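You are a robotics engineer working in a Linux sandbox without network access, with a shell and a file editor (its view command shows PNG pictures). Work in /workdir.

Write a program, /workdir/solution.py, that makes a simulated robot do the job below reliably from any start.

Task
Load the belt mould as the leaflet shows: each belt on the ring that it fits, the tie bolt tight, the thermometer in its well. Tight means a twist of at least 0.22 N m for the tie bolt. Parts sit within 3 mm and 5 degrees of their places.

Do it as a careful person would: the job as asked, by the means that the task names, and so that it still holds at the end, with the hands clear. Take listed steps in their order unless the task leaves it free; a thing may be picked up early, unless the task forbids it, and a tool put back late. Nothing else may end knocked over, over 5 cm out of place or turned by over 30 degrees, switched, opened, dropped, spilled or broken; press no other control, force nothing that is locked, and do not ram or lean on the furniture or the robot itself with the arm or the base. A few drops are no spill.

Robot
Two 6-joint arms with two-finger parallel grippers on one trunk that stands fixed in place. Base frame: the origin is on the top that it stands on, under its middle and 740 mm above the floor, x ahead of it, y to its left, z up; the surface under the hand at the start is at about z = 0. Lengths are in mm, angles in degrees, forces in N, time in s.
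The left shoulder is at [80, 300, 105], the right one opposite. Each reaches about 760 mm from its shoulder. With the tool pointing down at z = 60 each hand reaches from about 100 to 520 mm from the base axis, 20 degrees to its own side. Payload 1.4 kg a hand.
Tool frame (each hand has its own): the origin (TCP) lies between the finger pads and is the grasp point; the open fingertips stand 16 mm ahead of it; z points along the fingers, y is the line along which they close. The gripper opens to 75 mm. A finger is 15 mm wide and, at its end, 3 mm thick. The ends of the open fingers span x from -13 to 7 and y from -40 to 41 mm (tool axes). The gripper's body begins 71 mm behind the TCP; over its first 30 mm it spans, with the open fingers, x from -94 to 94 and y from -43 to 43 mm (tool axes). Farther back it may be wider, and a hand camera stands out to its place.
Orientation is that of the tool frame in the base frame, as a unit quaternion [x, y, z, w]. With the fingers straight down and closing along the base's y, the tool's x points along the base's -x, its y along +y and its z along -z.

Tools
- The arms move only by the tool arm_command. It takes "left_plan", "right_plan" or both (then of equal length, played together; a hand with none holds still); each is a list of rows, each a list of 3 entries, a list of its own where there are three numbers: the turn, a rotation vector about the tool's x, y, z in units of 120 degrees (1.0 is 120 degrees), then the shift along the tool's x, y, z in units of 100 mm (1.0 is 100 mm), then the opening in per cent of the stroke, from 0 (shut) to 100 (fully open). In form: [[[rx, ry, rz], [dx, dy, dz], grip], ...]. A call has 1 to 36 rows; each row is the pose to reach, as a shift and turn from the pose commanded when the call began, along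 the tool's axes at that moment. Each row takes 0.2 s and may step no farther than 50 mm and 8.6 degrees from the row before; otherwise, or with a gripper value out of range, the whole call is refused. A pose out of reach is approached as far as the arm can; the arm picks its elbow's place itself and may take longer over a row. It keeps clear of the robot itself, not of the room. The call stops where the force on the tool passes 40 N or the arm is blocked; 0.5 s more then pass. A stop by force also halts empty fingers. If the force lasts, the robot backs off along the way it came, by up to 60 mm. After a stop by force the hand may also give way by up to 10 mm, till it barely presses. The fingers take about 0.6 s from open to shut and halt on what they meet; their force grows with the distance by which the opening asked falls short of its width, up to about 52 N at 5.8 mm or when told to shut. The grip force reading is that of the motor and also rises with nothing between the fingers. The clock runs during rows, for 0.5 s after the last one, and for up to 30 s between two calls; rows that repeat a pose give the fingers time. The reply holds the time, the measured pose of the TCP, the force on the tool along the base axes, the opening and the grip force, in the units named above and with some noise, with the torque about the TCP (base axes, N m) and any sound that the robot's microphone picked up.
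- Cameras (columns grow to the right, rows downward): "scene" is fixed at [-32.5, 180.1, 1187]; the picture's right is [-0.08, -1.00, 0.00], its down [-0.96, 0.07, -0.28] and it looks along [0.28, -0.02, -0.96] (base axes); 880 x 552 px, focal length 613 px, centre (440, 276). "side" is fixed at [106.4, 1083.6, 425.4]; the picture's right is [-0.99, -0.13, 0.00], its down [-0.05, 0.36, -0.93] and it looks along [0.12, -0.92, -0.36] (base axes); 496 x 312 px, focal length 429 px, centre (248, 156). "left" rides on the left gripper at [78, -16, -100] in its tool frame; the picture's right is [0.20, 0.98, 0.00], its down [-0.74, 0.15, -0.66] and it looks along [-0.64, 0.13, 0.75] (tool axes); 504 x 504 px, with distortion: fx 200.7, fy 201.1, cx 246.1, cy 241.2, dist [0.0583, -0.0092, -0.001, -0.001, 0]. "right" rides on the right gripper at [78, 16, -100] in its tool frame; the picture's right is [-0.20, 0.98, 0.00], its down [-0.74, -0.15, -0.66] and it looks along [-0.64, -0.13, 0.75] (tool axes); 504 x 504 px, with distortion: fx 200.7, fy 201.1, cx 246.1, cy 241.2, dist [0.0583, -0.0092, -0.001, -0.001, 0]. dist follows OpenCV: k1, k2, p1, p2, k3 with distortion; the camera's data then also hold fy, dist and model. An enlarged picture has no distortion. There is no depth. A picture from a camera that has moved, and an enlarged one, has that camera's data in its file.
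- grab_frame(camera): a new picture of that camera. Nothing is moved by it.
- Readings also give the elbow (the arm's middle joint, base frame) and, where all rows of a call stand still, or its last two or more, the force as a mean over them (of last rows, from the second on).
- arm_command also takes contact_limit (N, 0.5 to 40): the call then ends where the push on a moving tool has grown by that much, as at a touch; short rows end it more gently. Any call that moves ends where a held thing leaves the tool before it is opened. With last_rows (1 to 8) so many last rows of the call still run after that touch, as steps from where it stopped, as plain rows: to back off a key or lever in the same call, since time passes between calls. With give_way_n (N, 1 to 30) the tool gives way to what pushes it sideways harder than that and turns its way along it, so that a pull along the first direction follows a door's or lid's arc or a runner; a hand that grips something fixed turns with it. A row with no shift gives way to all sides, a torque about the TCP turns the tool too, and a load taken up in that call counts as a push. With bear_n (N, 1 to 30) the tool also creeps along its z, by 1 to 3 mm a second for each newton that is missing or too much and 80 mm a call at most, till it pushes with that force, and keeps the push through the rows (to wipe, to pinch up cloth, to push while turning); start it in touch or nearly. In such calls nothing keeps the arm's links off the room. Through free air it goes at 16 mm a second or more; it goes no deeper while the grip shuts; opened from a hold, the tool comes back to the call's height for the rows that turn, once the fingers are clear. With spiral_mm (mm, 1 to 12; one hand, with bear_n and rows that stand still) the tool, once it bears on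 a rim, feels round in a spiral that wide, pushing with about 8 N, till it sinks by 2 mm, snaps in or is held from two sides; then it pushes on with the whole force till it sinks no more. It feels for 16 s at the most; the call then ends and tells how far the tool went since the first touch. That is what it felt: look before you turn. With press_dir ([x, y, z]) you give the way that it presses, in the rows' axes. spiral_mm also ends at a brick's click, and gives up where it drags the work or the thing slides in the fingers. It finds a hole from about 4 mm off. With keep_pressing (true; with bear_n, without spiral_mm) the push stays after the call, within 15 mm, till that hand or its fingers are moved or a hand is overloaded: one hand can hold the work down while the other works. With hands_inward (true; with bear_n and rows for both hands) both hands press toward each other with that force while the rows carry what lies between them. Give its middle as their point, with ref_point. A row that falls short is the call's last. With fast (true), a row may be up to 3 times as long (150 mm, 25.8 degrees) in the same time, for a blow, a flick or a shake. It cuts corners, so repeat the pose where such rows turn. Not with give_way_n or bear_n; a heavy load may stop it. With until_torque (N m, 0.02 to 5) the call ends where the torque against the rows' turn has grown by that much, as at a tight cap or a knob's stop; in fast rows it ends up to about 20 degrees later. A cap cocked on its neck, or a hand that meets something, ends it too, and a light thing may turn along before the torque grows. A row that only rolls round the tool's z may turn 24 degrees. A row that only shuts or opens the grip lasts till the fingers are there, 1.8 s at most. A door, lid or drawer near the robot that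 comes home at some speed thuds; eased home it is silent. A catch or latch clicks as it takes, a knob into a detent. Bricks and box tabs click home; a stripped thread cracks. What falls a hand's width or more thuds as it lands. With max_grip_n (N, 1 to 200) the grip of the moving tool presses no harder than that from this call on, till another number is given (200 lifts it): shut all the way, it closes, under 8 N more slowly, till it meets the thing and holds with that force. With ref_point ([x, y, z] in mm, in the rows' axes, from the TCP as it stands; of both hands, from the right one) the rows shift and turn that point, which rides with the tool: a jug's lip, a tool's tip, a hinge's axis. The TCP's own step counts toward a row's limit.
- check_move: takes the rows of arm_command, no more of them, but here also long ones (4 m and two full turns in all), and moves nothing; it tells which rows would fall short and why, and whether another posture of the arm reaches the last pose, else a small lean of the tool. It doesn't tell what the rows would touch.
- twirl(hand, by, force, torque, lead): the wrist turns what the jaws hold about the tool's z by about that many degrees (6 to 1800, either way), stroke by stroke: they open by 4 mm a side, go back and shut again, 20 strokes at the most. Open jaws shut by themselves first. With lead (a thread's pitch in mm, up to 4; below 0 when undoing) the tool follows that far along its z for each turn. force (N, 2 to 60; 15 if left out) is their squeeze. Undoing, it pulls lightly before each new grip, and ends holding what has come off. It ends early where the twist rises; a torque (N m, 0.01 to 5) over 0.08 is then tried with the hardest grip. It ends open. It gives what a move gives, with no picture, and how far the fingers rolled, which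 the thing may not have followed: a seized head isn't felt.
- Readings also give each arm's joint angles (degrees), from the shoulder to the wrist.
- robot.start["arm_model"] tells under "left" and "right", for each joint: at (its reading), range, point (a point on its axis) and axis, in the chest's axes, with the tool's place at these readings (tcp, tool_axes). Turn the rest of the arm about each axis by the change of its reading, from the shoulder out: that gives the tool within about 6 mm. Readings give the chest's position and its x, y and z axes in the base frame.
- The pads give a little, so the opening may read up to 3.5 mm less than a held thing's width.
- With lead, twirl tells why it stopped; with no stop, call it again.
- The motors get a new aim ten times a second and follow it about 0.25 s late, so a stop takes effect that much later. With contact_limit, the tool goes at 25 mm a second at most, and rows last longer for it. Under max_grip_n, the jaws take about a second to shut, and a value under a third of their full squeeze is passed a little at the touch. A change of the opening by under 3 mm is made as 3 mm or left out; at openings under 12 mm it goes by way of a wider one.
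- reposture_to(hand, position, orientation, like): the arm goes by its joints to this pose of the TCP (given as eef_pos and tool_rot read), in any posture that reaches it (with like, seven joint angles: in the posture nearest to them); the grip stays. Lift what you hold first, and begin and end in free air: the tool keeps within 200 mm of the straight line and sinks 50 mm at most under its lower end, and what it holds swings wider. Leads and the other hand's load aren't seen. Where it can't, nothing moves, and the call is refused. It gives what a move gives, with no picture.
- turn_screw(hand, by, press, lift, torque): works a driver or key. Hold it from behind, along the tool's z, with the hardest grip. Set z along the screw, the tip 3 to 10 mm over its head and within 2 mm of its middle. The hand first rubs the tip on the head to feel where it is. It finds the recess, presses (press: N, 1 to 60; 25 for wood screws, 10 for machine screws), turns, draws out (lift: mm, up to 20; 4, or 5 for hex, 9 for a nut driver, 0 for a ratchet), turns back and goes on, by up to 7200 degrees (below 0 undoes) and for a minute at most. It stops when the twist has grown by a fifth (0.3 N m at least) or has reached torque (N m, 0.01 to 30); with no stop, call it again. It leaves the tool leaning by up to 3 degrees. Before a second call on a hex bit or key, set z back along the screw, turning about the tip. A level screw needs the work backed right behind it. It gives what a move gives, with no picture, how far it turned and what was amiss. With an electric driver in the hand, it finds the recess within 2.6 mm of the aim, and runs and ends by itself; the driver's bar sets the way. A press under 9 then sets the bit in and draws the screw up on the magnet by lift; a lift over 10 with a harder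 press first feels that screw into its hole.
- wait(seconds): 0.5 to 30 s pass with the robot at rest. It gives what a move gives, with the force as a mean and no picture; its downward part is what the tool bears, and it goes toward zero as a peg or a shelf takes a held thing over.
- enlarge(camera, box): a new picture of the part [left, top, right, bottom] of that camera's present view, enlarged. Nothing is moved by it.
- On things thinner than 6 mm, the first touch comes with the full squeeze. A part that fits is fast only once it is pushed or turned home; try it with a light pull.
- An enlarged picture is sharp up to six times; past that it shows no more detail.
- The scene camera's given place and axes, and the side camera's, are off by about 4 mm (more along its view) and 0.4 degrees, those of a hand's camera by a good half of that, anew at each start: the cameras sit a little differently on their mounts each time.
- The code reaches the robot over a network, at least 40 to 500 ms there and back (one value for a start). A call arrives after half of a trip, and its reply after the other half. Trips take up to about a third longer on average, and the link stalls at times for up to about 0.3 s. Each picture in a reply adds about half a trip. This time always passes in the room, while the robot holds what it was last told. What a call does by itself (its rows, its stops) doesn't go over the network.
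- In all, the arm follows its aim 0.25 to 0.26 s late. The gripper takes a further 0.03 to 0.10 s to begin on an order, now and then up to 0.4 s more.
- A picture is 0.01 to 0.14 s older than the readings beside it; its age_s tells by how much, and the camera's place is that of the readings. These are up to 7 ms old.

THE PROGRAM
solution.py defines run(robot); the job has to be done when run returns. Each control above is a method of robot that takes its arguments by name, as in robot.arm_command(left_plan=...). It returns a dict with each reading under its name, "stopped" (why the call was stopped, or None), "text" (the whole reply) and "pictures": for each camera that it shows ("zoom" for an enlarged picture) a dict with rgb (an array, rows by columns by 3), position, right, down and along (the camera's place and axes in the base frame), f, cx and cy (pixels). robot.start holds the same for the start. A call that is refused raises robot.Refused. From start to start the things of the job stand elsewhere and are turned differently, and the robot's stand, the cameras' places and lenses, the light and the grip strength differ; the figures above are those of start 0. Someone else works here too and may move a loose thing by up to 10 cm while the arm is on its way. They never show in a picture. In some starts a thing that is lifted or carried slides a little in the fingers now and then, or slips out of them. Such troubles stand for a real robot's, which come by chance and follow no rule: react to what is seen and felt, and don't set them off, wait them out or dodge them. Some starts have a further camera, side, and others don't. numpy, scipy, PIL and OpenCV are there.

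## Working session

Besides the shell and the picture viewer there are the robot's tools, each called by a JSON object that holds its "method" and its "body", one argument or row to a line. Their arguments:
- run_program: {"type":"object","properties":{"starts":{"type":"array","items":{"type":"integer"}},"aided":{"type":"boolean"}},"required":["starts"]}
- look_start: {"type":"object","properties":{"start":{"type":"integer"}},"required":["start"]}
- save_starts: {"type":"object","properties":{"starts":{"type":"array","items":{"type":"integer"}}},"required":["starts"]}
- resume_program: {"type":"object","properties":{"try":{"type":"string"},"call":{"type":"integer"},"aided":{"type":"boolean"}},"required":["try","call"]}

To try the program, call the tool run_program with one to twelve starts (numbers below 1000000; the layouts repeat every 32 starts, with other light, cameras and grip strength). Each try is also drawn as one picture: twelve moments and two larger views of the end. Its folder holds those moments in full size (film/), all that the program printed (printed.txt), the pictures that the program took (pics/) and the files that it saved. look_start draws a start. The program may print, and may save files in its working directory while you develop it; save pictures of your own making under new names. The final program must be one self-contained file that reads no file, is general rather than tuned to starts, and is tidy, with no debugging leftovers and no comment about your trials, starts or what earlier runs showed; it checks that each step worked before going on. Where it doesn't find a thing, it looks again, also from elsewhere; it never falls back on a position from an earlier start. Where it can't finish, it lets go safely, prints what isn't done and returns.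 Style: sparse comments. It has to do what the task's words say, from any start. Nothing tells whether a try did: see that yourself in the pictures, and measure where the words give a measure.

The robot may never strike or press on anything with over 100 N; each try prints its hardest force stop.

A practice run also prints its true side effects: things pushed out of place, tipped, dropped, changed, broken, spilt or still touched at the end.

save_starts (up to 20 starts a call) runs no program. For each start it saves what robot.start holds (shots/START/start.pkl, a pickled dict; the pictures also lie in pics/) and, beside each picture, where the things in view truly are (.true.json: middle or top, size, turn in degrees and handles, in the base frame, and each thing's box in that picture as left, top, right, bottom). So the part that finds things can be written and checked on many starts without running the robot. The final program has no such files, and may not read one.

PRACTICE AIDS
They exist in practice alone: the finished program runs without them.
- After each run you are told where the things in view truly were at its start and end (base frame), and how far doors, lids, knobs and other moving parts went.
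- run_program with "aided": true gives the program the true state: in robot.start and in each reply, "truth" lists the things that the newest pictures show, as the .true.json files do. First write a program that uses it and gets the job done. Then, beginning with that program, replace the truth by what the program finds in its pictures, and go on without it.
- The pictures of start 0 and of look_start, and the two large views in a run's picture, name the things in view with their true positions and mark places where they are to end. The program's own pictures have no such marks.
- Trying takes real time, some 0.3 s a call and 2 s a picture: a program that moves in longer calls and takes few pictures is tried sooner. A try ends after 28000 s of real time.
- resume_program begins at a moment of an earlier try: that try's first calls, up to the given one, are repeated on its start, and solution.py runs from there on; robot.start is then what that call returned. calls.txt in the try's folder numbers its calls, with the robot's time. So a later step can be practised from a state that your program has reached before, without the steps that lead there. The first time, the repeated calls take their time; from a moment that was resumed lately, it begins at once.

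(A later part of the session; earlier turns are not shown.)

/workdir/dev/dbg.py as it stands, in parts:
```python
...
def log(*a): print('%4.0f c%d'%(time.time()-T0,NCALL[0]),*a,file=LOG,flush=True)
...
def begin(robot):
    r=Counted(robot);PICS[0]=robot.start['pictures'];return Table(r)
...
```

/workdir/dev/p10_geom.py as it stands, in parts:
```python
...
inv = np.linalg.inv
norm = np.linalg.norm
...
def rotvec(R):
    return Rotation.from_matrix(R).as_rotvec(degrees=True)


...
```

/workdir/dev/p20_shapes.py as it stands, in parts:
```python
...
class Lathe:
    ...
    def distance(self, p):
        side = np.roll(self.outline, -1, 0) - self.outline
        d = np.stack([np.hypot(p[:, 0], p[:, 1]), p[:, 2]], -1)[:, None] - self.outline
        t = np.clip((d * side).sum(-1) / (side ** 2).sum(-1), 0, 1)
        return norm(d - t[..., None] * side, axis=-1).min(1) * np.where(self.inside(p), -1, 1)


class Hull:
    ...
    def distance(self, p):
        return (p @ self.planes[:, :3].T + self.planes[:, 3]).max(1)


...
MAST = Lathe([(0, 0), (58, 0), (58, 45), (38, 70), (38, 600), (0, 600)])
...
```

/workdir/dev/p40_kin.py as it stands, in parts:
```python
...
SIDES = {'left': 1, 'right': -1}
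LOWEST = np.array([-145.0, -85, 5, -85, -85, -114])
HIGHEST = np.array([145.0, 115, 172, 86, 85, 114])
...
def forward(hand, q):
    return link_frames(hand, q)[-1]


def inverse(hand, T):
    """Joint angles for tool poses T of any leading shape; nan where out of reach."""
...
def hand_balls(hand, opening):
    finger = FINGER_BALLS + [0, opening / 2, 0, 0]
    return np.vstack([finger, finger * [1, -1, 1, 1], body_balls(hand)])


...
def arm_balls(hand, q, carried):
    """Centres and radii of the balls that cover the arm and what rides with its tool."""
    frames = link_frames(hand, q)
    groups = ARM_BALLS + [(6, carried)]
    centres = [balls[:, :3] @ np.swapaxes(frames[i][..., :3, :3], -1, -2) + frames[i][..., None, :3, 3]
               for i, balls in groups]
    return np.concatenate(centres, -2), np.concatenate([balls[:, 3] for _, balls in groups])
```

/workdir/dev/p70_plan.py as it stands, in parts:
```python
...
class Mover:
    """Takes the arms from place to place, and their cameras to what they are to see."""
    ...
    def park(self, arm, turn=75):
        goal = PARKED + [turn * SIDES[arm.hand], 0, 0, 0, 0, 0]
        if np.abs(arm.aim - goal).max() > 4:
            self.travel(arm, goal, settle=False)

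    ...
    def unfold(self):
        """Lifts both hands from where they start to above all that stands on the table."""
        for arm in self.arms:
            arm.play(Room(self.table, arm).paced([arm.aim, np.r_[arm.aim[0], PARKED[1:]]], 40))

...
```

{"method": "run_program", "body": {
  "starts": [36,38,41,42,43,44,45,46,47,48,49,50],
  "aided": true
}}

```text
start 36: the program ran to its end; ended at 1388 s after 464 calls; force stops 0; side effects: none; picture: runs/030_start36/film.png
truly, at the start (base frame, mm): largest mould ring middle [160.0, 428.0, 13.0], turned -174.0 degrees; uncured belt middle [333.0, -409.0, 6.0], turned -88.0 degrees; large mould ring middle [259.0, 348.0, 13.0], turned 105.0 degrees; uncured belt middle [245.0, -193.0, 6.0], turned -91.0 degrees; medium mould ring middle [417.0, 432.0, 13.0], turned 162.0 degrees; uncured belt middle [682.0, -182.0, 6.0], turned 32.0 degrees; small mould ring middle [223.0, -40.0, 13.0], turned -156.0 degrees; uncured belt middle [318.0, -81.0, 6.0], turned 116.0 degrees; smallest mould ring middle [311.0, 242.0, 13.0], turned -105.0 degrees; uncured belt middle [204.0, 99.0, 6.0], turned 88.0 degrees; mould cover middle [493.0, 21.0, 10.0], turned -12.0 degrees; thrust collar middle [405.0, 56.0, 8.0], turned -28.0 degrees; dial thermometer middle [274.0, -288.0, 34.0], turned 85.0 degrees; tie bolt middle [412.0, -40.0, 12.0], turned 3.0 degrees; bolt holder middle [455.0, -230.0, 45.0], turned -90.0 degrees; mould base middle [305.0, 100.0, 24.0], turned -90.0 degrees
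truly, at the end (base frame, mm): largest mould ring middle [305.0, 100.0, 31.0], turned 67.0 degrees; uncured belt middle [305.0, 100.0, 32.0], turned -8.0 degrees; large mould ring middle [305.0, 100.0, 52.0], turned 45.0 degrees; uncured belt middle [305.0, 100.0, 53.0], turned -44.0 degrees; medium mould ring middle [306.0, 101.0, 73.0], turned 92.0 degrees; uncured belt middle [305.0, 101.0, 74.0], turned 75.0 degrees; small mould ring middle [306.0, 100.0, 94.0], turned -138.0 degrees; uncured belt middle [306.0, 101.0, 95.0], turned 131.0 degrees; smallest mould ring middle [306.0, 100.0, 115.0], turned -133.0 degrees; uncured belt middle [306.0, 100.0, 116.0], turned 106.0 degrees; mould cover middle [306.0, 100.0, 132.0], turned 8.0 degrees; dial thermometer middle [306.0, 32.0, 52.0], turned 166.0 degrees; tie bolt middle [305.0, 100.0, 94.0], turned 41.0 degrees
stack ring 48: ring 48 was not where it had been seen
The mould is loaded.

start 38: the program ran to its end; ended at 1336 s after 425 calls; force stops 0; side effects: none; picture: runs/030_start38/film.png
truly, at the start (base frame, mm): largest mould ring middle [429.0, 211.0, 13.0], turned -99.0 degrees; uncured belt middle [148.0, 67.0, 6.0], turned -154.0 degrees; large mould ring middle [180.0, 242.0, 13.0], turned 14.0 degrees; uncured belt middle [362.0, -150.0, 6.0], turned -137.0 degrees; medium mould ring middle [241.0, 371.0, 13.0], turned -36.0 degrees; uncured belt middle [470.0, -326.0, 6.0], turned 42.0 degrees; small mould ring middle [384.0, 134.0, 13.0], turned 97.0 degrees; uncured belt middle [244.0, -267.0, 6.0], turned -84.0 degrees; smallest mould ring middle [292.0, 216.0, 13.0], turned -2.0 degrees; uncured belt middle [504.0, -185.0, 6.0], turned 98.0 degrees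; mould cover middle [441.0, -6.0, 10.0], turned 34.0 degrees; thrust collar middle [418.0, 289.0, 8.0], turned 159.0 degrees; dial thermometer middle [288.0, -241.0, 34.0], turned 136.0 degrees; tie bolt middle [267.0, -386.0, 12.0], turned 103.0 degrees; bolt holder middle [372.0, -307.0, 45.0], turned -92.0 degrees; mould base middle [305.0, 0.0, 24.0], turned -90.0 degrees
truly, at the end (base frame, mm): largest mould ring middle [305.0, 0.0, 31.0], turned -139.0 degrees; uncured belt middle [305.0, 0.0, 32.0], turned -136.0 degrees; large mould ring middle [304.0, 0.0, 52.0], turned -47.0 degrees; uncured belt middle [304.0, 0.0, 53.0], turned -117.0 degrees; medium mould ring middle [304.0, 1.0, 73.0], turned -108.0 degrees; uncured belt middle [304.0, 1.0, 74.0], turned 100.0 degrees; small mould ring middle [304.0, 1.0, 94.0], turned 65.0 degrees; uncured belt middle [304.0, 1.0, 95.0], turned -16.0 degrees; smallest mould ring middle [305.0, 1.0, 115.0], turned -33.0 degrees; uncured belt middle [304.0, 1.0, 116.0], turned 132.0 degrees; mould cover middle [305.0, 1.0, 132.0], turned 24.0 degrees; thrust collar middle [305.0, 0.0, 145.0], turned 109.0 degrees; dial thermometer middle [304.0, -69.0, 52.0], turned -159.0 degrees; tie bolt middle [305.0, 0.0, 94.0], turned -117.0 degrees
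insert thermometer: right arm stopped: row 12 (row 12: the arm would meet the robot's body; short by 3.0 mm and 1.0 degrees)
insert thermometer: no free way for the right arm
The mould is loaded.

start 41: the program ran to its end; ended at 557 s after 173 calls; force stops 0; side effects: none; picture: runs/030_start41/film.png
truly, at the start (base frame, mm): largest mould ring middle [210.0, 86.0, 13.0], turned -127.0 degrees; uncured belt middle [607.0, -279.0, 6.0], turned 141.0 degrees; large mould ring middle [233.0, -203.0, 13.0], turned -17.0 degrees; uncured belt middle [221.0, -316.0, 6.0], turned -26.0 degrees; medium mould ring middle [84.0, 76.0, 13.0], turned 52.0 degrees; uncured belt middle [428.0, -30.0, 6.0], turned 100.0 degrees; small mould ring middle [16.0, 127.0, 13.0], turned 115.0 degrees; uncured belt middle [147.0, -180.0, 6.0], turned 31.0 degrees; smallest mould ring middle [83.0, -46.0, 13.0], turned -32.0 degrees; uncured belt middle [351.0, -208.0, 6.0], turned 108.0 degrees; mould cover middle [144.0, 157.0, 10.0], turned -101.0 degrees; thrust collar middle [-26.0, -83.0, 8.0], turned 84.0 degrees; dial thermometer middle [497.0, -171.0, 34.0], turned -39.0 degrees; tie bolt middle [544.0, -219.0, 12.0], turned -165.0 degrees; leaflet middle [492.0, 173.0, 133.0], turned -49.0 degrees; bolt holder middle [619.0, -185.0, 45.0], turned -43.0 degrees
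truly, at the end (base frame, mm): largest mould ring middle [286.0, -67.0, 31.0], turned -157.0 degrees; uncured belt middle [286.0, -68.0, 32.0], turned 179.0 degrees; large mould ring middle [286.0, -68.0, 52.0], turned -7.0 degrees; uncured belt middle [285.0, -68.0, 53.0], turned 34.0 degrees; medium mould ring middle [285.0, -68.0, 73.0], turned 61.0 degrees; uncured belt middle [286.0, -68.0, 74.0], turned 107.0 degrees; small mould ring middle [285.0, -69.0, 94.0], turned 135.0 degrees; uncured belt middle [147.0, -180.0, 6.0], turned 31.0 degrees; smallest mould ring middle [83.0, -46.0, 13.0], turned -32.0 degrees; uncured belt middle [351.0, -208.0, 6.0], turned 108.0 degrees; mould cover middle [144.0, 157.0, 10.0], turned -101.0 degrees; thrust collar middle [-26.0, -83.0, 8.0], turned 84.0 degrees; dial thermometer middle [497.0, -171.0, 34.0], turned -39.0 degrees; tie bolt middle [544.0, -219.0, 12.0], turned -165.0 degrees; medium box of flat belts middle [152.0, 576.0, 50.0], turned -42.0 degrees
stack belt 42: left arm stopped: row 13 (row 13: the arm would meet the other arm; short by 12.0 mm and 1.0 degrees)
stack belt 42: left arm stopped: row 1 (row 1: the arm would meet the other arm; short by 6.0 mm and 0.0 degrees)
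stack belt 42: left arm stopped: row 1 (row 1: the arm would meet the other arm; short by 6.0 mm and 0.0 degrees)
stack belt 42: left arm stopped: row 1 (row 1: the arm would meet the other arm; short by 6.0 mm and 0.0 degrees)
stack belt 42: left arm stopped: row 1 (row 1: the arm would meet the other arm; short by 6.0 mm and 0.0 degrees)
stack belt 42: left arm stopped: row 1 (row 1: the arm would meet the other arm; short by 6.0 mm and 0.0 degrees)
stack belt 42: left arm stopped: row 1 (row 1: the arm would meet the other arm; short by 6.0 mm and 0.0 degrees)
Not done: stack belt 42, stack ring 36, stack belt 36, stack cover, stack collar, insert bolt, tighten bolt, insert thermometer

start 42: the program ran to its end; ended at 1244 s after 445 calls; force stops 0; side effects: none; picture: runs/030_start42/film.png
truly, at the start (base frame, mm): largest mould ring middle [487.0, 430.0, 13.0], turned 12.0 degrees; uncured belt middle [167.0, 17.0, 6.0], turned -100.0 degrees; large mould ring middle [651.0, 416.0, 13.0], turned 49.0 degrees; uncured belt middle [436.0, 50.0, 6.0], turned 35.0 degrees; medium mould ring middle [618.0, 609.0, 13.0], turned 49.0 degrees; uncured belt middle [60.0, -98.0, 6.0], turned 2.0 degrees; small mould ring middle [388.0, 338.0, 13.0], turned -36.0 degrees; uncured belt middle [197.0, 245.0, 6.0], turned -102.0 degrees; smallest mould ring middle [688.0, 298.0, 13.0], turned -115.0 degrees; uncured belt middle [299.0, 308.0, 6.0], turned 8.0 degrees; mould cover middle [545.0, 100.0, 10.0], turned 104.0 degrees; thrust collar middle [562.0, 170.0, 8.0], turned 55.0 degrees; dial thermometer middle [451.0, 85.0, 13.0], turned -19.0 degrees; tie bolt middle [392.0, -236.0, 12.0], turned -61.0 degrees; mould base middle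 [428.0, 209.0, 24.0], turned -135.0 degrees; roll of belting middle [240.0, -424.0, 20.0], turned 45.0 degrees
truly, at the end (base frame, mm): largest mould ring middle [428.0, 209.0, 31.0], turned -3.0 degrees; uncured belt middle [428.0, 209.0, 32.0], turned -39.0 degrees; large mould ring middle [428.0, 209.0, 52.0], turned 29.0 degrees; uncured belt middle [428.0, 209.0, 53.0], turned 49.0 degrees; medium mould ring middle [428.0, 209.0, 73.0], turned 9.0 degrees; uncured belt middle [429.0, 209.0, 74.0], turned 126.0 degrees; small mould ring middle [428.0, 209.0, 94.0], turned -66.0 degrees; uncured belt middle [428.0, 209.0, 95.0], turned -122.0 degrees; smallest mould ring middle [428.0, 209.0, 115.0], turned -126.0 degrees; uncured belt middle [427.0, 209.0, 116.0], turned -5.0 degrees; mould cover middle [427.0, 209.0, 132.0], turned 113.0 degrees; thrust collar middle [427.0, 208.0, 145.0], turned 43.0 degrees; dial thermometer middle [381.0, 161.0, 52.0], turned 13.0 degrees; tie bolt middle [428.0, 209.0, 94.0], turned -147.0 degrees; roll of belting middle [240.0, -424.0, 20.0], turned 45.0 degrees
stack ring 60: ring 60 was not where it had been seen
The mould is loaded.

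start 43: the program ran to its end; ended at 1534 s after 521 calls; force stops 0; side effects: none; picture: runs/030_start43/film.png
truly, at the start (base frame, mm): largest mould ring middle [421.0, 193.0, 13.0], turned -57.0 degrees; uncured belt middle [440.0, -357.0, 6.0], turned 77.0 degrees; large mould ring middle [433.0, 483.0, 13.0], turned -141.0 degrees; uncured belt middle [214.0, -355.0, 6.0], turned 78.0 degrees; medium mould ring middle [527.0, 364.0, 13.0], turned -126.0 degrees; uncured belt middle [588.0, -267.0, 6.0], turned -91.0 degrees; small mould ring middle [228.0, 391.0, 13.0], turned -3.0 degrees; uncured belt middle [337.0, -318.0, 6.0], turned -47.0 degrees; smallest mould ring middle [189.0, 122.0, 13.0], turned 134.0 degrees; uncured belt middle [430.0, -23.0, 6.0], turned 86.0 degrees; mould cover middle [269.0, 274.0, 10.0], turned -63.0 degrees; thrust collar middle [373.0, 305.0, 8.0], turned -72.0 degrees; dial thermometer middle [372.0, -361.0, 11.0], turned -56.0 degrees; tie bolt middle [296.0, -137.0, 12.0], turned -169.0 degrees; bolt holder middle [456.0, -236.0, 45.0], turned -90.0 degrees; mould base middle [305.0, 100.0, 24.0], turned -90.0 degrees
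truly, at the end (base frame, mm): largest mould ring middle [305.0, 100.0, 31.0], turned -76.0 degrees; uncured belt middle [305.0, 100.0, 32.0], turned 137.0 degrees; large mould ring middle [305.0, 101.0, 52.0], turned 149.0 degrees; uncured belt middle [305.0, 101.0, 53.0], turned -179.0 degrees; medium mould ring middle [305.0, 101.0, 73.0], turned -115.0 degrees; uncured belt middle [305.0, 100.0, 74.0], turned -33.0 degrees; small mould ring middle [305.0, 100.0, 94.0], turned -83.0 degrees; uncured belt middle [305.0, 100.0, 95.0], turned 20.0 degrees; smallest mould ring middle [305.0, 100.0, 115.0], turned 145.0 degrees; uncured belt middle [305.0, 99.0, 116.0], turned 88.0 degrees; mould cover middle [305.0, 99.0, 132.0], turned -93.0 degrees; thrust collar middle [305.0, 100.0, 145.0], turned -113.0 degrees; dial thermometer middle [400.0, -405.0, 12.0], turned 98.0 degrees; tie bolt middle [305.0, 100.0, 94.0], turned -125.0 degrees
insert thermometer: right arm stopped: row 16 (row 16: the arm would meet the other arm; short by 12.0 mm and 2.0 degrees)
insert thermometer: left arm stopped: row 1 (row 1: the arm would meet the other arm; short by 6.0 mm and 1.0 degrees)
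insert thermometer: right arm stopped: row 16 (row 16: the arm would meet the other arm; short by 11.0 mm and 1.0 degrees)
insert thermometer: left arm stopped: row 2 (row 2: the arm would meet the other arm; short by 18.0 mm and 3.0 degrees)
insert thermometer: left arm stopped: row 1 (row 1: the arm would meet the other arm; short by 7.0 mm and 1.0 degrees)
insert thermometer: left arm stopped: row 1 (row 1: the arm would meet the other arm; short by 6.0 mm and 1.0 degrees)
insert thermometer: left arm stopped: row 1 (row 1: the arm would meet the other arm; short by 6.0 mm and 1.0 degrees)
Not done: insert thermometer

start 44: the program ran to its end; ended at 1416 s after 453 calls; force stops 0; side effects: none; picture: runs/030_start44/film.png
truly, at the start (base frame, mm): largest mould ring middle [297.0, 253.0, 13.0], turned -46.0 degrees; uncured belt middle [364.0, -287.0, 6.0], turned -12.0 degrees; large mould ring middle [85.0, 151.0, 13.0], turned -20.0 degrees; uncured belt middle [448.0, -190.0, 6.0], turned 143.0 degrees; medium mould ring middle [355.0, 72.0, 13.0], turned -45.0 degrees; uncured belt middle [605.0, -383.0, 6.0], turned 84.0 degrees; small mould ring middle [185.0, 79.0, 13.0], turned -97.0 degrees; uncured belt middle [161.0, -85.0, 6.0], turned 53.0 degrees; smallest mould ring middle [447.0, 63.0, 13.0], turned -51.0 degrees; uncured belt middle [362.0, -537.0, 6.0], turned -72.0 degrees; mould cover middle [462.0, -53.0, 10.0], turned 115.0 degrees; thrust collar middle [211.0, -199.0, 8.0], turned -4.0 degrees; dial thermometer middle [573.0, -593.0, 34.0], turned -170.0 degrees; tie bolt middle [229.0, -541.0, 12.0], turned -170.0 degrees; bolt holder middle [455.0, -430.0, 45.0], turned -90.0 degrees; mould base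 middle [305.0, -100.0, 24.0], turned -90.0 degrees
truly, at the end (base frame, mm): largest mould ring middle [305.0, -100.0, 31.0], turned -96.0 degrees; uncured belt middle [305.0, -100.0, 32.0], turned 19.0 degrees; large mould ring middle [305.0, -100.0, 52.0], turned -27.0 degrees; uncured belt middle [305.0, -100.0, 53.0], turned 168.0 degrees; medium mould ring middle [305.0, -101.0, 73.0], turned -54.0 degrees; uncured belt middle [305.0, -101.0, 74.0], turned 131.0 degrees; small mould ring middle [305.0, -101.0, 94.0], turned -126.0 degrees; uncured belt middle [305.0, -101.0, 95.0], turned 26.0 degrees; smallest mould ring middle [305.0, -101.0, 115.0], turned -82.0 degrees; uncured belt middle [305.0, -101.0, 116.0], turned -1.0 degrees; mould cover middle [304.0, -101.0, 132.0], turned 114.0 degrees; thrust collar middle [305.0, -100.0, 145.0], turned -23.0 degrees; dial thermometer middle [305.0, -169.0, 52.0], turned 101.0 degrees; tie bolt middle [305.0, -100.0, 94.0], turned 161.0 degrees
The mould is loaded.

start 45: the program ran to its end; ended at 954 s after 299 calls; force stops 0; side effects: mould bolt is still touched; picture: runs/030_start45/film.png
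truly, at the start (base frame, mm): largest mould ring middle [429.0, 197.0, 13.0], turned 162.0 degrees; uncured belt middle [279.0, -339.0, 6.0], turned -123.0 degrees; large mould ring middle [201.0, 168.0, 13.0], turned -9.0 degrees; uncured belt middle [350.0, -210.0, 6.0], turned -29.0 degrees; medium mould ring middle [183.0, 364.0, 13.0], turned -147.0 degrees; uncured belt middle [118.0, -101.0, 6.0], turned 104.0 degrees; small mould ring middle [286.0, 178.0, 13.0], turned -22.0 degrees; uncured belt middle [512.0, -169.0, 6.0], turned -171.0 degrees; smallest mould ring middle [449.0, 32.0, 13.0], turned 164.0 degrees; uncured belt middle [324.0, -128.0, 6.0], turned 4.0 degrees; mould cover middle [343.0, 380.0, 10.0], turned 90.0 degrees; thrust collar middle [445.0, 362.0, 8.0], turned 98.0 degrees; dial thermometer middle [176.0, -179.0, 12.0], turned -27.0 degrees; tie bolt middle [340.0, -471.0, 12.0], turned 43.0 degrees; bolt holder middle [455.0, -330.0, 45.0], turned -90.0 degrees; leaflet middle [649.0, 101.0, 133.0], turned -92.0 degrees
truly, at the end (base frame, mm): largest mould ring middle [305.0, 0.0, 31.0], turned 122.0 degrees; uncured belt middle [304.0, -1.0, 32.0], turned -53.0 degrees; large mould ring middle [305.0, -1.0, 52.0], turned -19.0 degrees; uncured belt middle [305.0, -1.0, 53.0], turned 3.0 degrees; medium mould ring middle [304.0, -1.0, 73.0], turned 103.0 degrees; uncured belt middle [304.0, -1.0, 74.0], turned 74.0 degrees; small mould ring middle [304.0, -1.0, 94.0], turned -43.0 degrees; uncured belt middle [304.0, -1.0, 95.0], turned -140.0 degrees; smallest mould ring middle [304.0, -2.0, 115.0], turned 141.0 degrees; uncured belt middle [304.0, -1.0, 116.0], turned 20.0 degrees; mould cover middle [304.0, -2.0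, 133.0], turned 19.0 degrees; thrust collar middle [304.0, -1.0, 145.0], turned 37.0 degrees; dial thermometer middle [176.0, -179.0, 12.0], turned -27.0 degrees; tie bolt middle [157.0, 1.0, 35.0], turned 149.0 degrees; mould base middle [305.0, 0.0, 24.0], turned -90.0 degrees; bolt holder middle [455.0, -330.0, 45.0], turned -90.0 degrees
insert bolt: bolt is not seen in the hand
insert bolt: bolt is not seen in the hand
insert bolt: bolt is not seen in the hand
insert bolt: bolt is not seen in the hand
insert bolt: bolt is not seen in the hand
insert bolt: bolt is not seen in the hand
insert bolt: bolt is not seen in the hand
bolt is not seen in the hand
Not done: insert bolt, tighten bolt, insert thermometer

start 46: the program ran to its end; ended at 375 s after 108 calls; force stops 0; side effects: none; picture: runs/030_start46/film.png
truly, at the start (base frame, mm): largest mould ring middle [637.0, 539.0, 13.0], turned 23.0 degrees; uncured belt middle [0.0, -188.0, 6.0], turned 73.0 degrees; large mould ring middle [300.0, 343.0, 13.0], turned 34.0 degrees; uncured belt middle [234.0, -56.0, 6.0], turned 166.0 degrees; medium mould ring middle [209.0, 391.0, 13.0], turned -124.0 degrees; uncured belt middle [176.0, -141.0, 6.0], turned 169.0 degrees; small mould ring middle [405.0, 439.0, 13.0], turned -22.0 degrees; uncured belt middle [183.0, 165.0, 6.0], turned 15.0 degrees; smallest mould ring middle [544.0, 372.0, 13.0], turned 179.0 degrees; uncured belt middle [131.0, 21.0, 6.0], turned 110.0 degrees; mould cover middle [653.0, 295.0, 10.0], turned 15.0 degrees; thrust collar middle [498.0, 297.0, 8.0], turned -7.0 degrees; dial thermometer middle [197.0, -62.0, 19.0], turned 99.0 degrees; tie bolt middle [386.0, -4.0, 12.0], turned 161.0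 degrees; roll of belting middle [170.0, -495.0, 20.0], turned 45.0 degrees; bolt holder middle [230.0, -202.0, 45.0], turned -135.0 degrees
truly, at the end (base frame, mm): largest mould ring middle [357.0, 138.0, 31.0], turned -27.0 degrees; uncured belt middle [0.0, -188.0, 6.0], turned 73.0 degrees; large mould ring middle [300.0, 343.0, 13.0], turned 34.0 degrees; uncured belt middle [234.0, -56.0, 6.0], turned 166.0 degrees; medium mould ring middle [209.0, 391.0, 13.0], turned -124.0 degrees; uncured belt middle [176.0, -141.0, 6.0], turned 169.0 degrees; small mould ring middle [405.0, 439.0, 13.0], turned -22.0 degrees; uncured belt middle [183.0, 165.0, 6.0], turned 15.0 degrees; smallest mould ring middle [544.0, 372.0, 13.0], turned 179.0 degrees; uncured belt middle [131.0, 21.0, 6.0], turned 110.0 degrees; mould cover middle [653.0, 295.0, 10.0], turned 15.0 degrees; thrust collar middle [498.0, 297.0, 8.0], turned -7.0 degrees; dial thermometer middle [197.0, -62.0, 19.0], turned 99.0 degrees; tie bolt middle [386.0, -4.0, 12.0], turned 161.0 degrees; roll of belting middle [170.0, -495.0, 20.0], turned 45.0 degrees
no free way for the right arm
stack belt 60: right arm stopped: row 4 (row 4: the arm would meet the robot's body; short by 8.0 mm and 1.0 degrees)
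stack belt 60: right arm stopped: row 4 (row 4: the arm would meet the robot's body; short by 6.0 mm and 1.0 degrees)
stack belt 60: right arm stopped: row 4 (row 4: the arm would meet the robot's body; short by 5.0 mm and 1.0 degrees)
stack belt 60: right arm stopped: row 4 (row 4: the arm would meet the robot's body; short by 5.0 mm and 1.0 degrees)
stack belt 60: right arm stopped: row 4 (row 4: the arm would meet the robot's body; short by 6.0 mm and 1.0 degrees)
stack belt 60: right arm stopped: row 4 (row 4: the arm would meet the robot's body; short by 4.0 mm and 1.0 degrees)
stack belt 60: right arm stopped: row 4 (row 4: the arm would meet the robot's body; short by 4.0 mm and 1.0 degrees)
Not done: stack belt 60, stack ring 54, stack belt 54, stack ring 48, stack belt 48, stack ring 42, stack belt 42, stack ring 36, stack belt 36, stack cover, stack collar, insert bolt, tighten bolt, insert thermometer

start 47: the program ran to its end; ended at 1198 s after 403 calls; force stops 0; side effects: none; picture: runs/030_start47/film.png
truly, at the start (base frame, mm): largest mould ring middle [224.0, 598.0, 13.0], turned -40.0 degrees; uncured belt middle [281.0, -380.0, 6.0], turned -94.0 degrees; large mould ring middle [468.0, 111.0, 13.0], turned -83.0 degrees; uncured belt middle [326.0, -42.0, 6.0], turned 78.0 degrees; medium mould ring middle [222.0, 264.0, 13.0], turned 147.0 degrees; uncured belt middle [629.0, -239.0, 6.0], turned -175.0 degrees; small mould ring middle [183.0, 87.0, 13.0], turned -132.0 degrees; uncured belt middle [216.0, -61.0, 6.0], turned 28.0 degrees; smallest mould ring middle [381.0, 236.0, 13.0], turned -5.0 degrees; uncured belt middle [370.0, -251.0, 6.0], turned 178.0 degrees; mould cover middle [431.0, 410.0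, 10.0], turned -1.0 degrees; thrust collar middle [343.0, 323.0, 8.0], turned 45.0 degrees; dial thermometer middle [389.0, -233.0, 14.0], turned 150.0 degrees; tie bolt middle [406.0, -26.0, 17.0], turned -75.0 degrees; bolt holder middle [435.0, -149.0, 45.0], turned -100.0 degrees; mould base middle [305.0, 100.0, 24.0], turned -90.0 degrees
truly, at the end (base frame, mm): largest mould ring middle [305.0, 100.0, 31.0], turned -140.0 degrees; uncured belt middle [305.0, 100.0, 32.0], turned -22.0 degrees; large mould ring middle [305.0, 100.0, 52.0], turned -105.0 degrees; uncured belt middle [304.0, 100.0, 53.0], turned 82.0 degrees; medium mould ring middle [305.0, 99.0, 73.0], turned 95.0 degrees; uncured belt middle [305.0, 100.0, 74.0], turned -125.0 degrees; small mould ring middle [305.0, 99.0, 94.0], turned -112.0 degrees; uncured belt middle [304.0, 99.0, 95.0], turned 54.0 degrees; smallest mould ring middle [304.0, 100.0, 115.0], turned -34.0 degrees; uncured belt middle [305.0, 99.0, 116.0], turned -133.0 degrees; mould cover middle [305.0, 100.0, 132.0], turned -62.0 degrees; thrust collar middle [305.0, 100.0, 145.0], turned -6.0 degrees; dial thermometer middle [147.0, -5.0, 19.0], turned -179.0 degrees; tie bolt middle [305.0, 100.0, 94.0], turned -76.0 degrees
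insert thermometer: no hand can take thermometer
insert thermometer: no hand can take thermometer
insert thermometer: no hand can take thermometer
insert thermometer: no hand can take thermometer
insert thermometer: no hand can take thermometer
insert thermometer: no hand can take thermometer
insert thermometer: no hand can take thermometer
Not done: insert thermometer

start 48: the program ran to its end; ended at 1215 s after 400 calls; force stops 0; side effects: none; picture: runs/030_start48/film.png
truly, at the start (base frame, mm): largest mould ring middle [298.0, 315.0, 13.0], turned 13.0 degrees; uncured belt middle [279.0, -192.0, 6.0], turned -69.0 degrees; large mould ring middle [443.0, -107.0, 13.0], turned -82.0 degrees; uncured belt middle [133.0, -153.0, 6.0], turned 67.0 degrees; medium mould ring middle [479.0, 369.0, 13.0], turned 62.0 degrees; uncured belt middle [337.0, -279.0, 6.0], turned -35.0 degrees; small mould ring middle [295.0, 177.0, 13.0], turned -164.0 degrees; uncured belt middle [297.0, -498.0, 6.0], turned 119.0 degrees; smallest mould ring middle [455.0, 136.0, 13.0], turned 144.0 degrees; uncured belt middle [509.0, -419.0, 6.0], turned 177.0 degrees; mould cover middle [90.0, 146.0, 10.0], turned 176.0 degrees; thrust collar middle [237.0, 389.0, 8.0], turned 97.0 degrees; dial thermometer middle [413.0, -260.0, 31.0], turned 169.0 degrees; tie bolt middle [527.0, -290.0, 18.0], turned -74.0 degrees; bolt holder middle [442.0, -277.0, 45.0], turned -96.0 degrees; mould base middle [305.0, 0.0, 24.0], turned -90.0 degrees
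truly, at the end (base frame, mm): largest mould ring middle [305.0, 0.0, 31.0], turned -37.0 degrees; uncured belt middle [306.0, 0.0, 32.0], turned -41.0 degrees; large mould ring middle [306.0, -1.0, 52.0], turned -62.0 degrees; uncured belt middle [306.0, -1.0, 53.0], turned 99.0 degrees; medium mould ring middle [306.0, -1.0, 73.0], turned 1.0 degrees; uncured belt middle [306.0, 0.0, 74.0], turned 5.0 degrees; small mould ring middle [306.0, 0.0, 94.0], turned 174.0 degrees; uncured belt middle [306.0, 0.0, 95.0], turned -148.0 degrees; smallest mould ring middle [306.0, 0.0, 115.0], turned 113.0 degrees; uncured belt middle [306.0, 0.0, 116.0], turned -118.0 degrees; mould cover middle [306.0, 1.0, 132.0], turned 165.0 degrees; thrust collar middle [306.0, 1.0, 145.0], turned 6.0 degrees; dial thermometer middle [413.0, -260.0, 31.0], turned 169.0 degrees; tie bolt middle [305.0, 0.0, 94.0], turned -180.0 degrees
insert thermometer: no hand can take thermometer
insert thermometer: no hand can take thermometer
insert thermometer: no hand can take thermometer
insert thermometer: no hand can take thermometer
insert thermometer: no hand can take thermometer
insert thermometer: no hand can take thermometer
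insert thermometer: no hand can take thermometer
Not done: insert thermometer

start 49: the program ran to its end; ended at 1113 s after 380 calls; force stops 0; side effects: none; picture: runs/030_start49/film.png
truly, at the start (base frame, mm): largest mould ring middle [156.0, 243.0, 13.0], turned 154.0 degrees; uncured belt middle [250.0, -166.0, 6.0], turned -96.0 degrees; large mould ring middle [190.0, 143.0, 13.0], turned -109.0 degrees; uncured belt middle [373.0, -261.0, 6.0], turned -85.0 degrees; medium mould ring middle [246.0, 351.0, 13.0], turned -171.0 degrees; uncured belt middle [113.0, -55.0, 6.0], turned -153.0 degrees; small mould ring middle [393.0, -38.0, 13.0], turned -42.0 degrees; uncured belt middle [201.0, -34.0, 6.0], turned -91.0 degrees; smallest mould ring middle [186.0, 35.0, 13.0], turned -122.0 degrees; uncured belt middle [449.0, 222.0, 6.0], turned -110.0 degrees; mould cover middle [411.0, 294.0, 10.0], turned -34.0 degrees; thrust collar middle [340.0, 495.0, 8.0], turned -111.0 degrees; dial thermometer middle [334.0, -83.0, 19.0], turned -104.0 degrees; tie bolt middle [321.0, -202.0, 12.0], turned -8.0 degrees; bolt holder middle [455.0, -230.0, 45.0], turned -90.0 degrees; mould base middle [305.0, 100.0, 24.0], turned -90.0 degrees
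truly, at the end (base frame, mm): largest mould ring middle [305.0, 100.0, 31.0], turned 114.0 degrees; uncured belt middle [304.0, 100.0, 32.0], turned -77.0 degrees; large mould ring middle [305.0, 100.0, 52.0], turned -98.0 degrees; uncured belt middle [304.0, 99.0, 53.0], turned -31.0 degrees; medium mould ring middle [304.0, 100.0, 73.0], turned 139.0 degrees; uncured belt middle [304.0, 100.0, 74.0], turned -114.0 degrees; small mould ring middle [304.0, 100.0, 94.0], turned -32.0 degrees; uncured belt middle [304.0, 100.0, 95.0], turned -59.0 degrees; smallest mould ring middle [304.0, 100.0, 115.0], turned -93.0 degrees; uncured belt middle [304.0, 100.0, 116.0], turned -144.0 degrees; mould cover middle [305.0, 100.0, 132.0], turned -64.0 degrees; thrust collar middle [305.0, 101.0, 145.0], turned 178.0 degrees; dial thermometer middle [306.0, 32.0, 52.0], turned -101.0 degrees; tie bolt middle [305.0, 100.0, 94.0], turned -156.0 degrees
The mould is loaded.

start 50: the program ran to its end; ended at 785 s after 256 calls; force stops 0; side effects: none; picture: runs/030_start50/film.png
truly, at the start (base frame, mm): largest mould ring middle [303.0, 535.0, 13.0], turned -55.0 degrees; uncured belt middle [39.0, 105.0, 6.0], turned -105.0 degrees; large mould ring middle [336.0, 376.0, 13.0], turned -102.0 degrees; uncured belt middle [141.0, 43.0, 6.0], turned 155.0 degrees; medium mould ring middle [-50.0, 609.0, 13.0], turned -139.0 degrees; uncured belt middle [373.0, 183.0, 6.0], turned 36.0 degrees; small mould ring middle [216.0, 526.0, 13.0], turned -89.0 degrees; uncured belt middle [173.0, 201.0, 6.0], turned 158.0 degrees; smallest mould ring middle [369.0, 669.0, 13.0], turned 152.0 degrees; uncured belt middle [389.0, 98.0, 6.0],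 turned 170.0 degrees; mould cover middle [7.0, 434.0, 10.0], turned -45.0 degrees; thrust collar middle [342.0, 303.0, 8.0], turned -98.0 degrees; dial thermometer middle [307.0, -4.0, 19.0], turned 179.0 degrees; tie bolt middle [304.0, 130.0, 12.0], turned -157.0 degrees; leaflet middle [527.0, 376.0, 133.0], turned -92.0 degrees; roll of belting middle [520.0, -230.0, 20.0], turned 90.0 degrees
truly, at the end (base frame, mm): largest mould ring middle [205.0, 350.0, 31.0], turned -67.0 degrees; uncured belt middle [205.0, 350.0, 32.0], turned 15.0 degrees; large mould ring middle [205.0, 350.0, 52.0], turned -95.0 degrees; uncured belt middle [205.0, 351.0, 53.0], turned -116.0 degrees; medium mould ring middle [205.0, 350.0, 73.0], turned 139.0 degrees; uncured belt middle [205.0, 350.0, 74.0], turned 72.0 degrees; small mould ring middle [206.0, 349.0, 94.0], turned -131.0 degrees; uncured belt middle [206.0, 350.0, 95.0], turned -166.0 degrees; smallest mould ring middle [206.0, 349.0, 115.0], turned 121.0 degrees; uncured belt middle [206.0, 349.0, 116.0], turned -141.0 degrees; mould cover middle [7.0, 434.0, 10.0], turned -45.0 degrees; thrust collar middle [342.0, 303.0, 8.0], turned -98.0 degrees; dial thermometer middle [307.0, -4.0, 19.0], turned 179.0 degrees; tie bolt middle [304.0, 130.0, 12.0], turned -157.0 degrees
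stack cover: left arm stopped: row 2 (row 2: the arm would meet the robot's body; short by 3.0 mm and 0.0 degrees)
stack cover: left arm stopped: row 2 (row 2: the arm would meet the robot's body; short by 3.0 mm and 0.0 degrees)
stack cover: left arm stopped: row 2 (row 2: the arm would meet the robot's body; short by 3.0 mm and 0.0 degrees)
stack cover: left arm stopped: row 2 (row 2: the arm would meet the robot's body; short by 3.0 mm and 0.0 degrees)
stack cover: left arm stopped: row 4 (row 4: the arm would meet the robot's body; short by 7.0 mm and 1.0 degrees)
stack cover: left arm stopped: row 2 (row 2: the arm would meet the robot's body; short by 3.0 mm and 0.0 degrees)
stack cover: left arm stopped: row 2 (row 2: the arm would meet the robot's body; short by 3.0 mm and 0.0 degrees)
Not done: stack cover, stack collar, insert bolt, tighten bolt, insert thermometer
```

```bash
cd /workdir; sort -k2 -n /tmp/mem.log | tail -1
for s in 36 38 42 43 44 47 48 49; do echo -n "$s: "; grep twist runs/030_start$s/log.txt | awk '{printf "%d:%s(%s) ",$5,$6,$9}END{print $7}'; done; grep idle runs/030_start36/log.txt | awk '{printf "%s(%s) ",$4,$6}'; echo; for s in 38 41 43 46 50; do echo == $s; grep -B3 -m1 "# .*arm stopped" runs/030_start$s/log.txt | cut -c1-170; done; tail -3 runs/030_start41/calls.txt | cut -c1-200; ls runs/030_start41 | grep -v "^v\|^ck\|^s[0-9]"
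```

```text
06:35:38 2175 1.28
36: 99:0.14(0.7) 99:0.13(0.7) 99:-0.0(0.5) 99:0.03(0.6) 99:0.01(0.9) 99:0.04(0.6) 98:0.06(1.1) -24:0.31(2.8) -19:0.41(3.2) -13:0.45(3.6) 33.8
38: 99:-0.02(0.8) 99:0.2(0.8) 99:0.11(0.6) 99:0.14(0.7) 99:0.13(0.5) 99:-0.0(0.5) 99:-0.01(0.9) -30:0.26(2.7) -24:0.42(3.2) -19:0.44(3.4) 33.7
42: 99:0.06(0.6) 99:0.16(0.8) 99:0.03(0.7) 99:-0.09(0.9) 99:0.04(0.6) 99:0.03(0.6) 99:-0.01(0.7) -35:0.3(2.8) -29:0.35(3.1) -24:0.45(3.6) -18:0.43(3.8) 34.0
43: 99:0.06(0.4) 99:-0.03(0.6) 99:0.02(0.5) 99:0.07(0.5) 99:0.16(0.7) 99:0.12(0.6) 99:0.13(0.5) -21:0.33(2.7) -15:0.42(3.3) -9:0.43(3.5) 33.8
44: 99:0.07(0.9) 99:0.07(0.7) 99:0.1(0.7) 99:0.08(0.7) 99:0.08(0.6) 99:0.07(0.6) 99:0.16(0.6) -17:0.24(2.7) -12:0.35(3.2) -6:0.35(3.4) 0:0.41(3.8) 4:0.46(4.2) 33.6
47: 99:0.04(0.7) 99:0.07(0.8) 99:0.06(0.4) 99:0.07(0.9) 98:0.09(1.1) 99:0.1(0.9) 99:0.06(0.8) -33:0.14(2.3) -7:0.28(3.2) -1:0.38(3.5) 4:0.4(3.8) 10:0.47(4.0) 33.8
48: 99:0.07(0.7) 99:0.02(0.7) 99:0.15(0.8) 99:0.04(0.9) 99:0.1(0.8) 99:-0.0(0.6) 98:0.09(1.1) -60:0.13(2.2) -54:0.09(2.5) -20:0.43(3.5) -15:0.47(4.0) 33.6
49: 99:0.02(0.7) 99:0.08(0.8) 99:0.13(0.9) 99:0.08(0.7) 99:0.05(0.8) 99:0.09(0.8) 99:0.12(0.6) 16:0.32(3.0) 22:0.42(3.5) 28:0.42(3.7) 34.0
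0.07(-0.6) 0.05(-0.4) 0.03(-0.5) 0.02(-0.2) 0.03(-0.5) 0.08(-0.5) 0.08(-0.3) 0.03(-0.5) 
== 38
1581 c369   TRUE dial thermomet 0 [225.  -3. 197.] -> [305. -68. 117.] tilt 1
1581 c369   settle left 19 err [-1.5 -0.5 -0.1] 0.7 q [-73.  18.  98.  33.  62. -50.] F [0.1, -0.9, -0.5] w 36.8 dr [-0.   0.1 -0.1  0.3 -0.1 -0. ]
1582 c370    see left thermometer OK sup 0.68 sh 0.89 moved [-0.1  0.5  0. ] 0.2
1617 c372 # insert thermometer: right arm stopped: row 12 (row 12: the arm would meet the robot's body; short by 3.0 mm and 1.0 degrees)
== 41
 744 c164 >> stack belt 42
 744 c164 plan belt 42 0.1s direct [0.2 0.1] stations 0
 744 c164 pick belt 42 left axis [-0.3  0.  -1. ] at [ 2.5 19.4 22.9]
 748 c165 # stack belt 42: left arm stopped: row 13 (row 13: the arm would meet the other arm; short by 12.0 mm and 1.0 degrees)
== 43
1996 c460    see right ring 42 OK sup 0.83 sh 0.27 moved [-0.4 -0.2 -0.2] 0.0
1996 c460    see right cover OK sup 0.92 sh 0.54 moved [-0.6 -0.6 -0.8] 0.1
1997 c460 survey right 1s [] missing ['thermometer']
2003 c461 # insert thermometer: right arm stopped: row 16 (row 16: the arm would meet the other arm; short by 12.0 mm and 2.0 degrees)
== 46
 384 c67    see right belt 60 OK sup 0.99 sh 1.00 moved [-0.8 -0.3  0.7] 0.6
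 390 c68   settle right 2 err [-0.1  0.3  0.1] 0.4 q [ 95. -38. 148.  59.  23. -57.] F [-0.5, 1.3, -0.1] w 15.9 dr [ 0.  -0.1  0.   0.  -0.1 -0. ]
 392 c69    see right belt 60 OK sup 0.99 sh 1.00 moved [ 0.2 -0.   0. ] 0.2
 395 c70 # stack belt 60: right arm stopped: row 4 (row 4: the arm would meet the robot's body; short by 8.0 mm and 1.0 degrees)
== 50
 878 c216    see left cover OK sup 0.89 sh 1.00 moved [-0.2  0.9 -0.2] 0.1
 882 c217   settle left 2 err [-0.3 -0.8 -0.5] 0.2 q [ 98. -44. 151.  56.  15. -37.] F [-0.1, -0.7, -0.3] w 50.0 dr [ 0.  -0.   0.1  0.1 -0.1  0. ]
 883 c218    see left cover OK sup 0.92 sh 1.00 moved [-0.4  0.1 -0.4] 0.2
 884 c219 # stack cover: left arm stopped: row 2 (row 2: the arm would meet the robot's body; short by 3.0 mm and 0.0 degrees)
171 544.7 s arm_command
172 546.0 s arm_command
173 557.1 s arm_command
calls.txt
film
film.png
log.txt
pics
printed.txt
solution.py
```

```bash
cd /workdir && cat > dev/e10.py <<'E'

def run(robot):
    table=begin(robot);st=Mover(table);st.unfold()
    for a in st.arms: st.park(a,30)
    L,R=st.arms;rng=np.random.default_rng(int(abs(robot.start['left_force'][0]*1000+robot.start['right_force'][1]*77+robot.start['right_eef_pos'][2]*10)))
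    def rq(side):
        while True:
            q=rng.uniform(LOWEST+4,HIGHEST-4);q[4]*=rng.random()**.5
            T=forward(side,q)
            if T[2,3]>8 and T[2,2]<0.4 and np.abs(inverse(side,T)-q).max()<.1 and T[0,3]>-120: return q
    hb={h:hand_balls(h,40) for h in SIDES}
    def gaps(kind,qs):
        c,r=arm_balls('left',qs[:,0],hb['left'])
        if kind=='other':
            d,s=arm_balls('right',qs[:,1],hb['right'])
            return (norm(c[:,:,None]-d[:,None],axis=-1)-r[:,None]-s).min((1,2))
        if kind=='mast': return (MAST.distance(c.reshape(-1,3)).reshape(c.shape[:2])-r).min(1)
        foot=np.vstack([c[0,:0],[60,300,25],[60,300,65]])
        own=(norm(c[:,12:,None]-c[:,None,:7],axis=-1)-r[12:,None]-r[:7]).min((1,2))
        return np.minimum(own,(norm(c[:,12:,None]-foot,axis=-1)-r[12:,None]-50).min((1,2)))
    out=[];q0=np.array([L.aim,R.aim])
    for n in range(420):
        kind=('other','mast','own')[n%3]
        while True:
            q1=np.array([rq('left'),rq('right') if kind=='other' else q0[1]])
            if gaps(kind,q1[None])[0]>(-10 if kind!='own' else 15): continue
            t=np.linspace(0,1,120);qs=q0+t[:,None,None]*(q1-q0);g=gaps(kind,qs)
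            a=max(np.argmax(g<(100 if kind!='own' else 70))-1,1);b=np.argmax(g<-15) or 119
            ts=np.r_[np.linspace(0,t[a],10)[1:-1],np.linspace(t[a],t[b],28)];qs=q0+ts[:,None,None]*(q1-q0)
            if np.abs(inverse('left',forward('left',qs[:,0]))-qs[:,0]).max()<.1 and np.abs(inverse('right',forward('right',qs[:,1]))-qs[:,1]).max()<.1: break
        plans={}
        for k,arm in enumerate(st.arms):
            if k==0 or kind=='other':
                plans[arm.hand+'_plan']=[[(rotvec(D[:3,:3])/120).tolist(),(D[:3,3]/100).tolist(),53] for D in inv(arm.command)@forward(arm.hand,qs[:,k])]
        try: r=robot.check_move(**plans)
        except robot.Refused as e: log('refused',e);continue
        out.append((kind,qs,r['text']))
        if n<6: log(kind,r['text'][:700],list(r))
    pickle.dump(out,open('guard.pkl','wb'))
E
./mk e10
```

```text
(no output)
```

{"method": "run_program", "body": {
  "starts": [0]
}}

```text
start 0: the program ran to its end; ended at 169 s after 424 calls; force stops 0; side effects: none; picture: runs/031_start0/film.png
truly, at the start (base frame, mm): largest mould ring middle [167.0, 234.0, 13.0], turned -67.0 degrees; uncured belt middle [151.0, 83.0, 6.0], turned -8.0 degrees; large mould ring middle [423.0, 148.0, 13.0], turned -117.0 degrees; uncured belt middle [555.0, -265.0, 6.0], turned 108.0 degrees; medium mould ring middle [320.0, 329.0, 13.0], turned -162.0 degrees; uncured belt middle [462.0, -383.0, 6.0], turned 103.0 degrees; small mould ring middle [383.0, 523.0, 13.0], turned 25.0 degrees; uncured belt middle [411.0, 18.0, 6.0], turned 110.0 degrees; smallest mould ring middle [172.0, 412.0, 13.0], turned -86.0 degrees; uncured belt middle [321.0, -124.0, 6.0], turned 156.0 degrees; mould cover middle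 [476.0, 253.0, 10.0], turned 76.0 degrees; thrust collar middle [486.0, -29.0, 8.0], turned 46.0 degrees; dial thermometer middle [606.0, -382.0, 34.0], turned -117.0 degrees; tie bolt middle [301.0, -312.0, 12.0], turned 32.0 degrees; bolt holder middle [455.0, -230.0, 45.0], turned -90.0 degrees; mould base middle [305.0, 100.0, 24.0], turned -90.0 degrees
truly, at the end (base frame, mm): largest mould ring middle [167.0, 234.0, 13.0], turned -67.0 degrees; uncured belt middle [151.0, 83.0, 6.0], turned -8.0 degrees; large mould ring middle [423.0, 148.0, 13.0], turned -117.0 degrees; uncured belt middle [555.0, -265.0, 6.0], turned 108.0 degrees; medium mould ring middle [320.0, 329.0, 13.0], turned -162.0 degrees; uncured belt middle [462.0, -383.0, 6.0], turned 103.0 degrees; small mould ring middle [383.0, 523.0, 13.0], turned 25.0 degrees; uncured belt middle [411.0, 18.0, 6.0], turned 110.0 degrees; smallest mould ring middle [172.0, 412.0, 13.0], turned -86.0 degrees; uncured belt middle [321.0, -124.0, 6.0], turned 156.0 degrees; mould cover middle [476.0, 253.0, 10.0], turned 76.0 degrees; thrust collar middle [486.0, -29.0, 8.0], turned 46.0 degrees; dial thermometer middle [606.0, -382.0, 34.0], turned -117.0 degrees; tie bolt middle [301.0, -312.0, 12.0], turned 32.0 degrees; bolt holder middle [455.0, -230.0, 45.0], turned -90.0 degrees
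```

```bash
cd /workdir && cut -c1-500 runs/031_start0/log.txt | head -20
```

```text
  13 c4 other right hand would fall short: row 30, 31, 32, 33, 34, 35, 36 (row 30: the arm would meet the other arm; short by 6.0 mm and 1.0 degrees; another posture of the arm reaches the last pose) ['stopped', 'text', 'right hand would fall short', 'pictures']
  14 c4 mast every row is in reach ['stopped', 'text', 'every row is in reach', 'pictures']
  16 c4 own left hand would fall short: row 27, 28, 29, 30, 31, 32, 33, 34, 35, 36 (row 27: the arm would meet the robot's body; short by 4.0 mm and 2.0 degrees; no clear posture reaches the last pose from here; it does with the tool turned by [29.0, 1.0, -8.0] degrees about the base axes) ['stopped', 'text', 'left hand would fall short', 'pictures']
  17 c4 other left hand would fall short: row 32, 33, 34, 35, 36 (row 32: the arm would meet the other arm; short by 3.0 mm and 0.0 degrees; another posture of the arm reaches the last pose) ['stopped', 'text', 'left hand would fall short', 'pictures']
  18 c4 mast every row is in reach ['stopped', 'text', 'every row is in reach', 'pictures']
  18 c4 own left hand would fall short: row 34, 35, 36 (row 34: the arm would meet the robot's body; short by 6.0 mm and 1.0 degrees; no clear posture reaches the last pose from here; it does with the tool turned by [-4.0, -13.0, -7.0] degrees about the base axes) ['stopped', 'text', 'left hand would fall short', 'pictures']
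```

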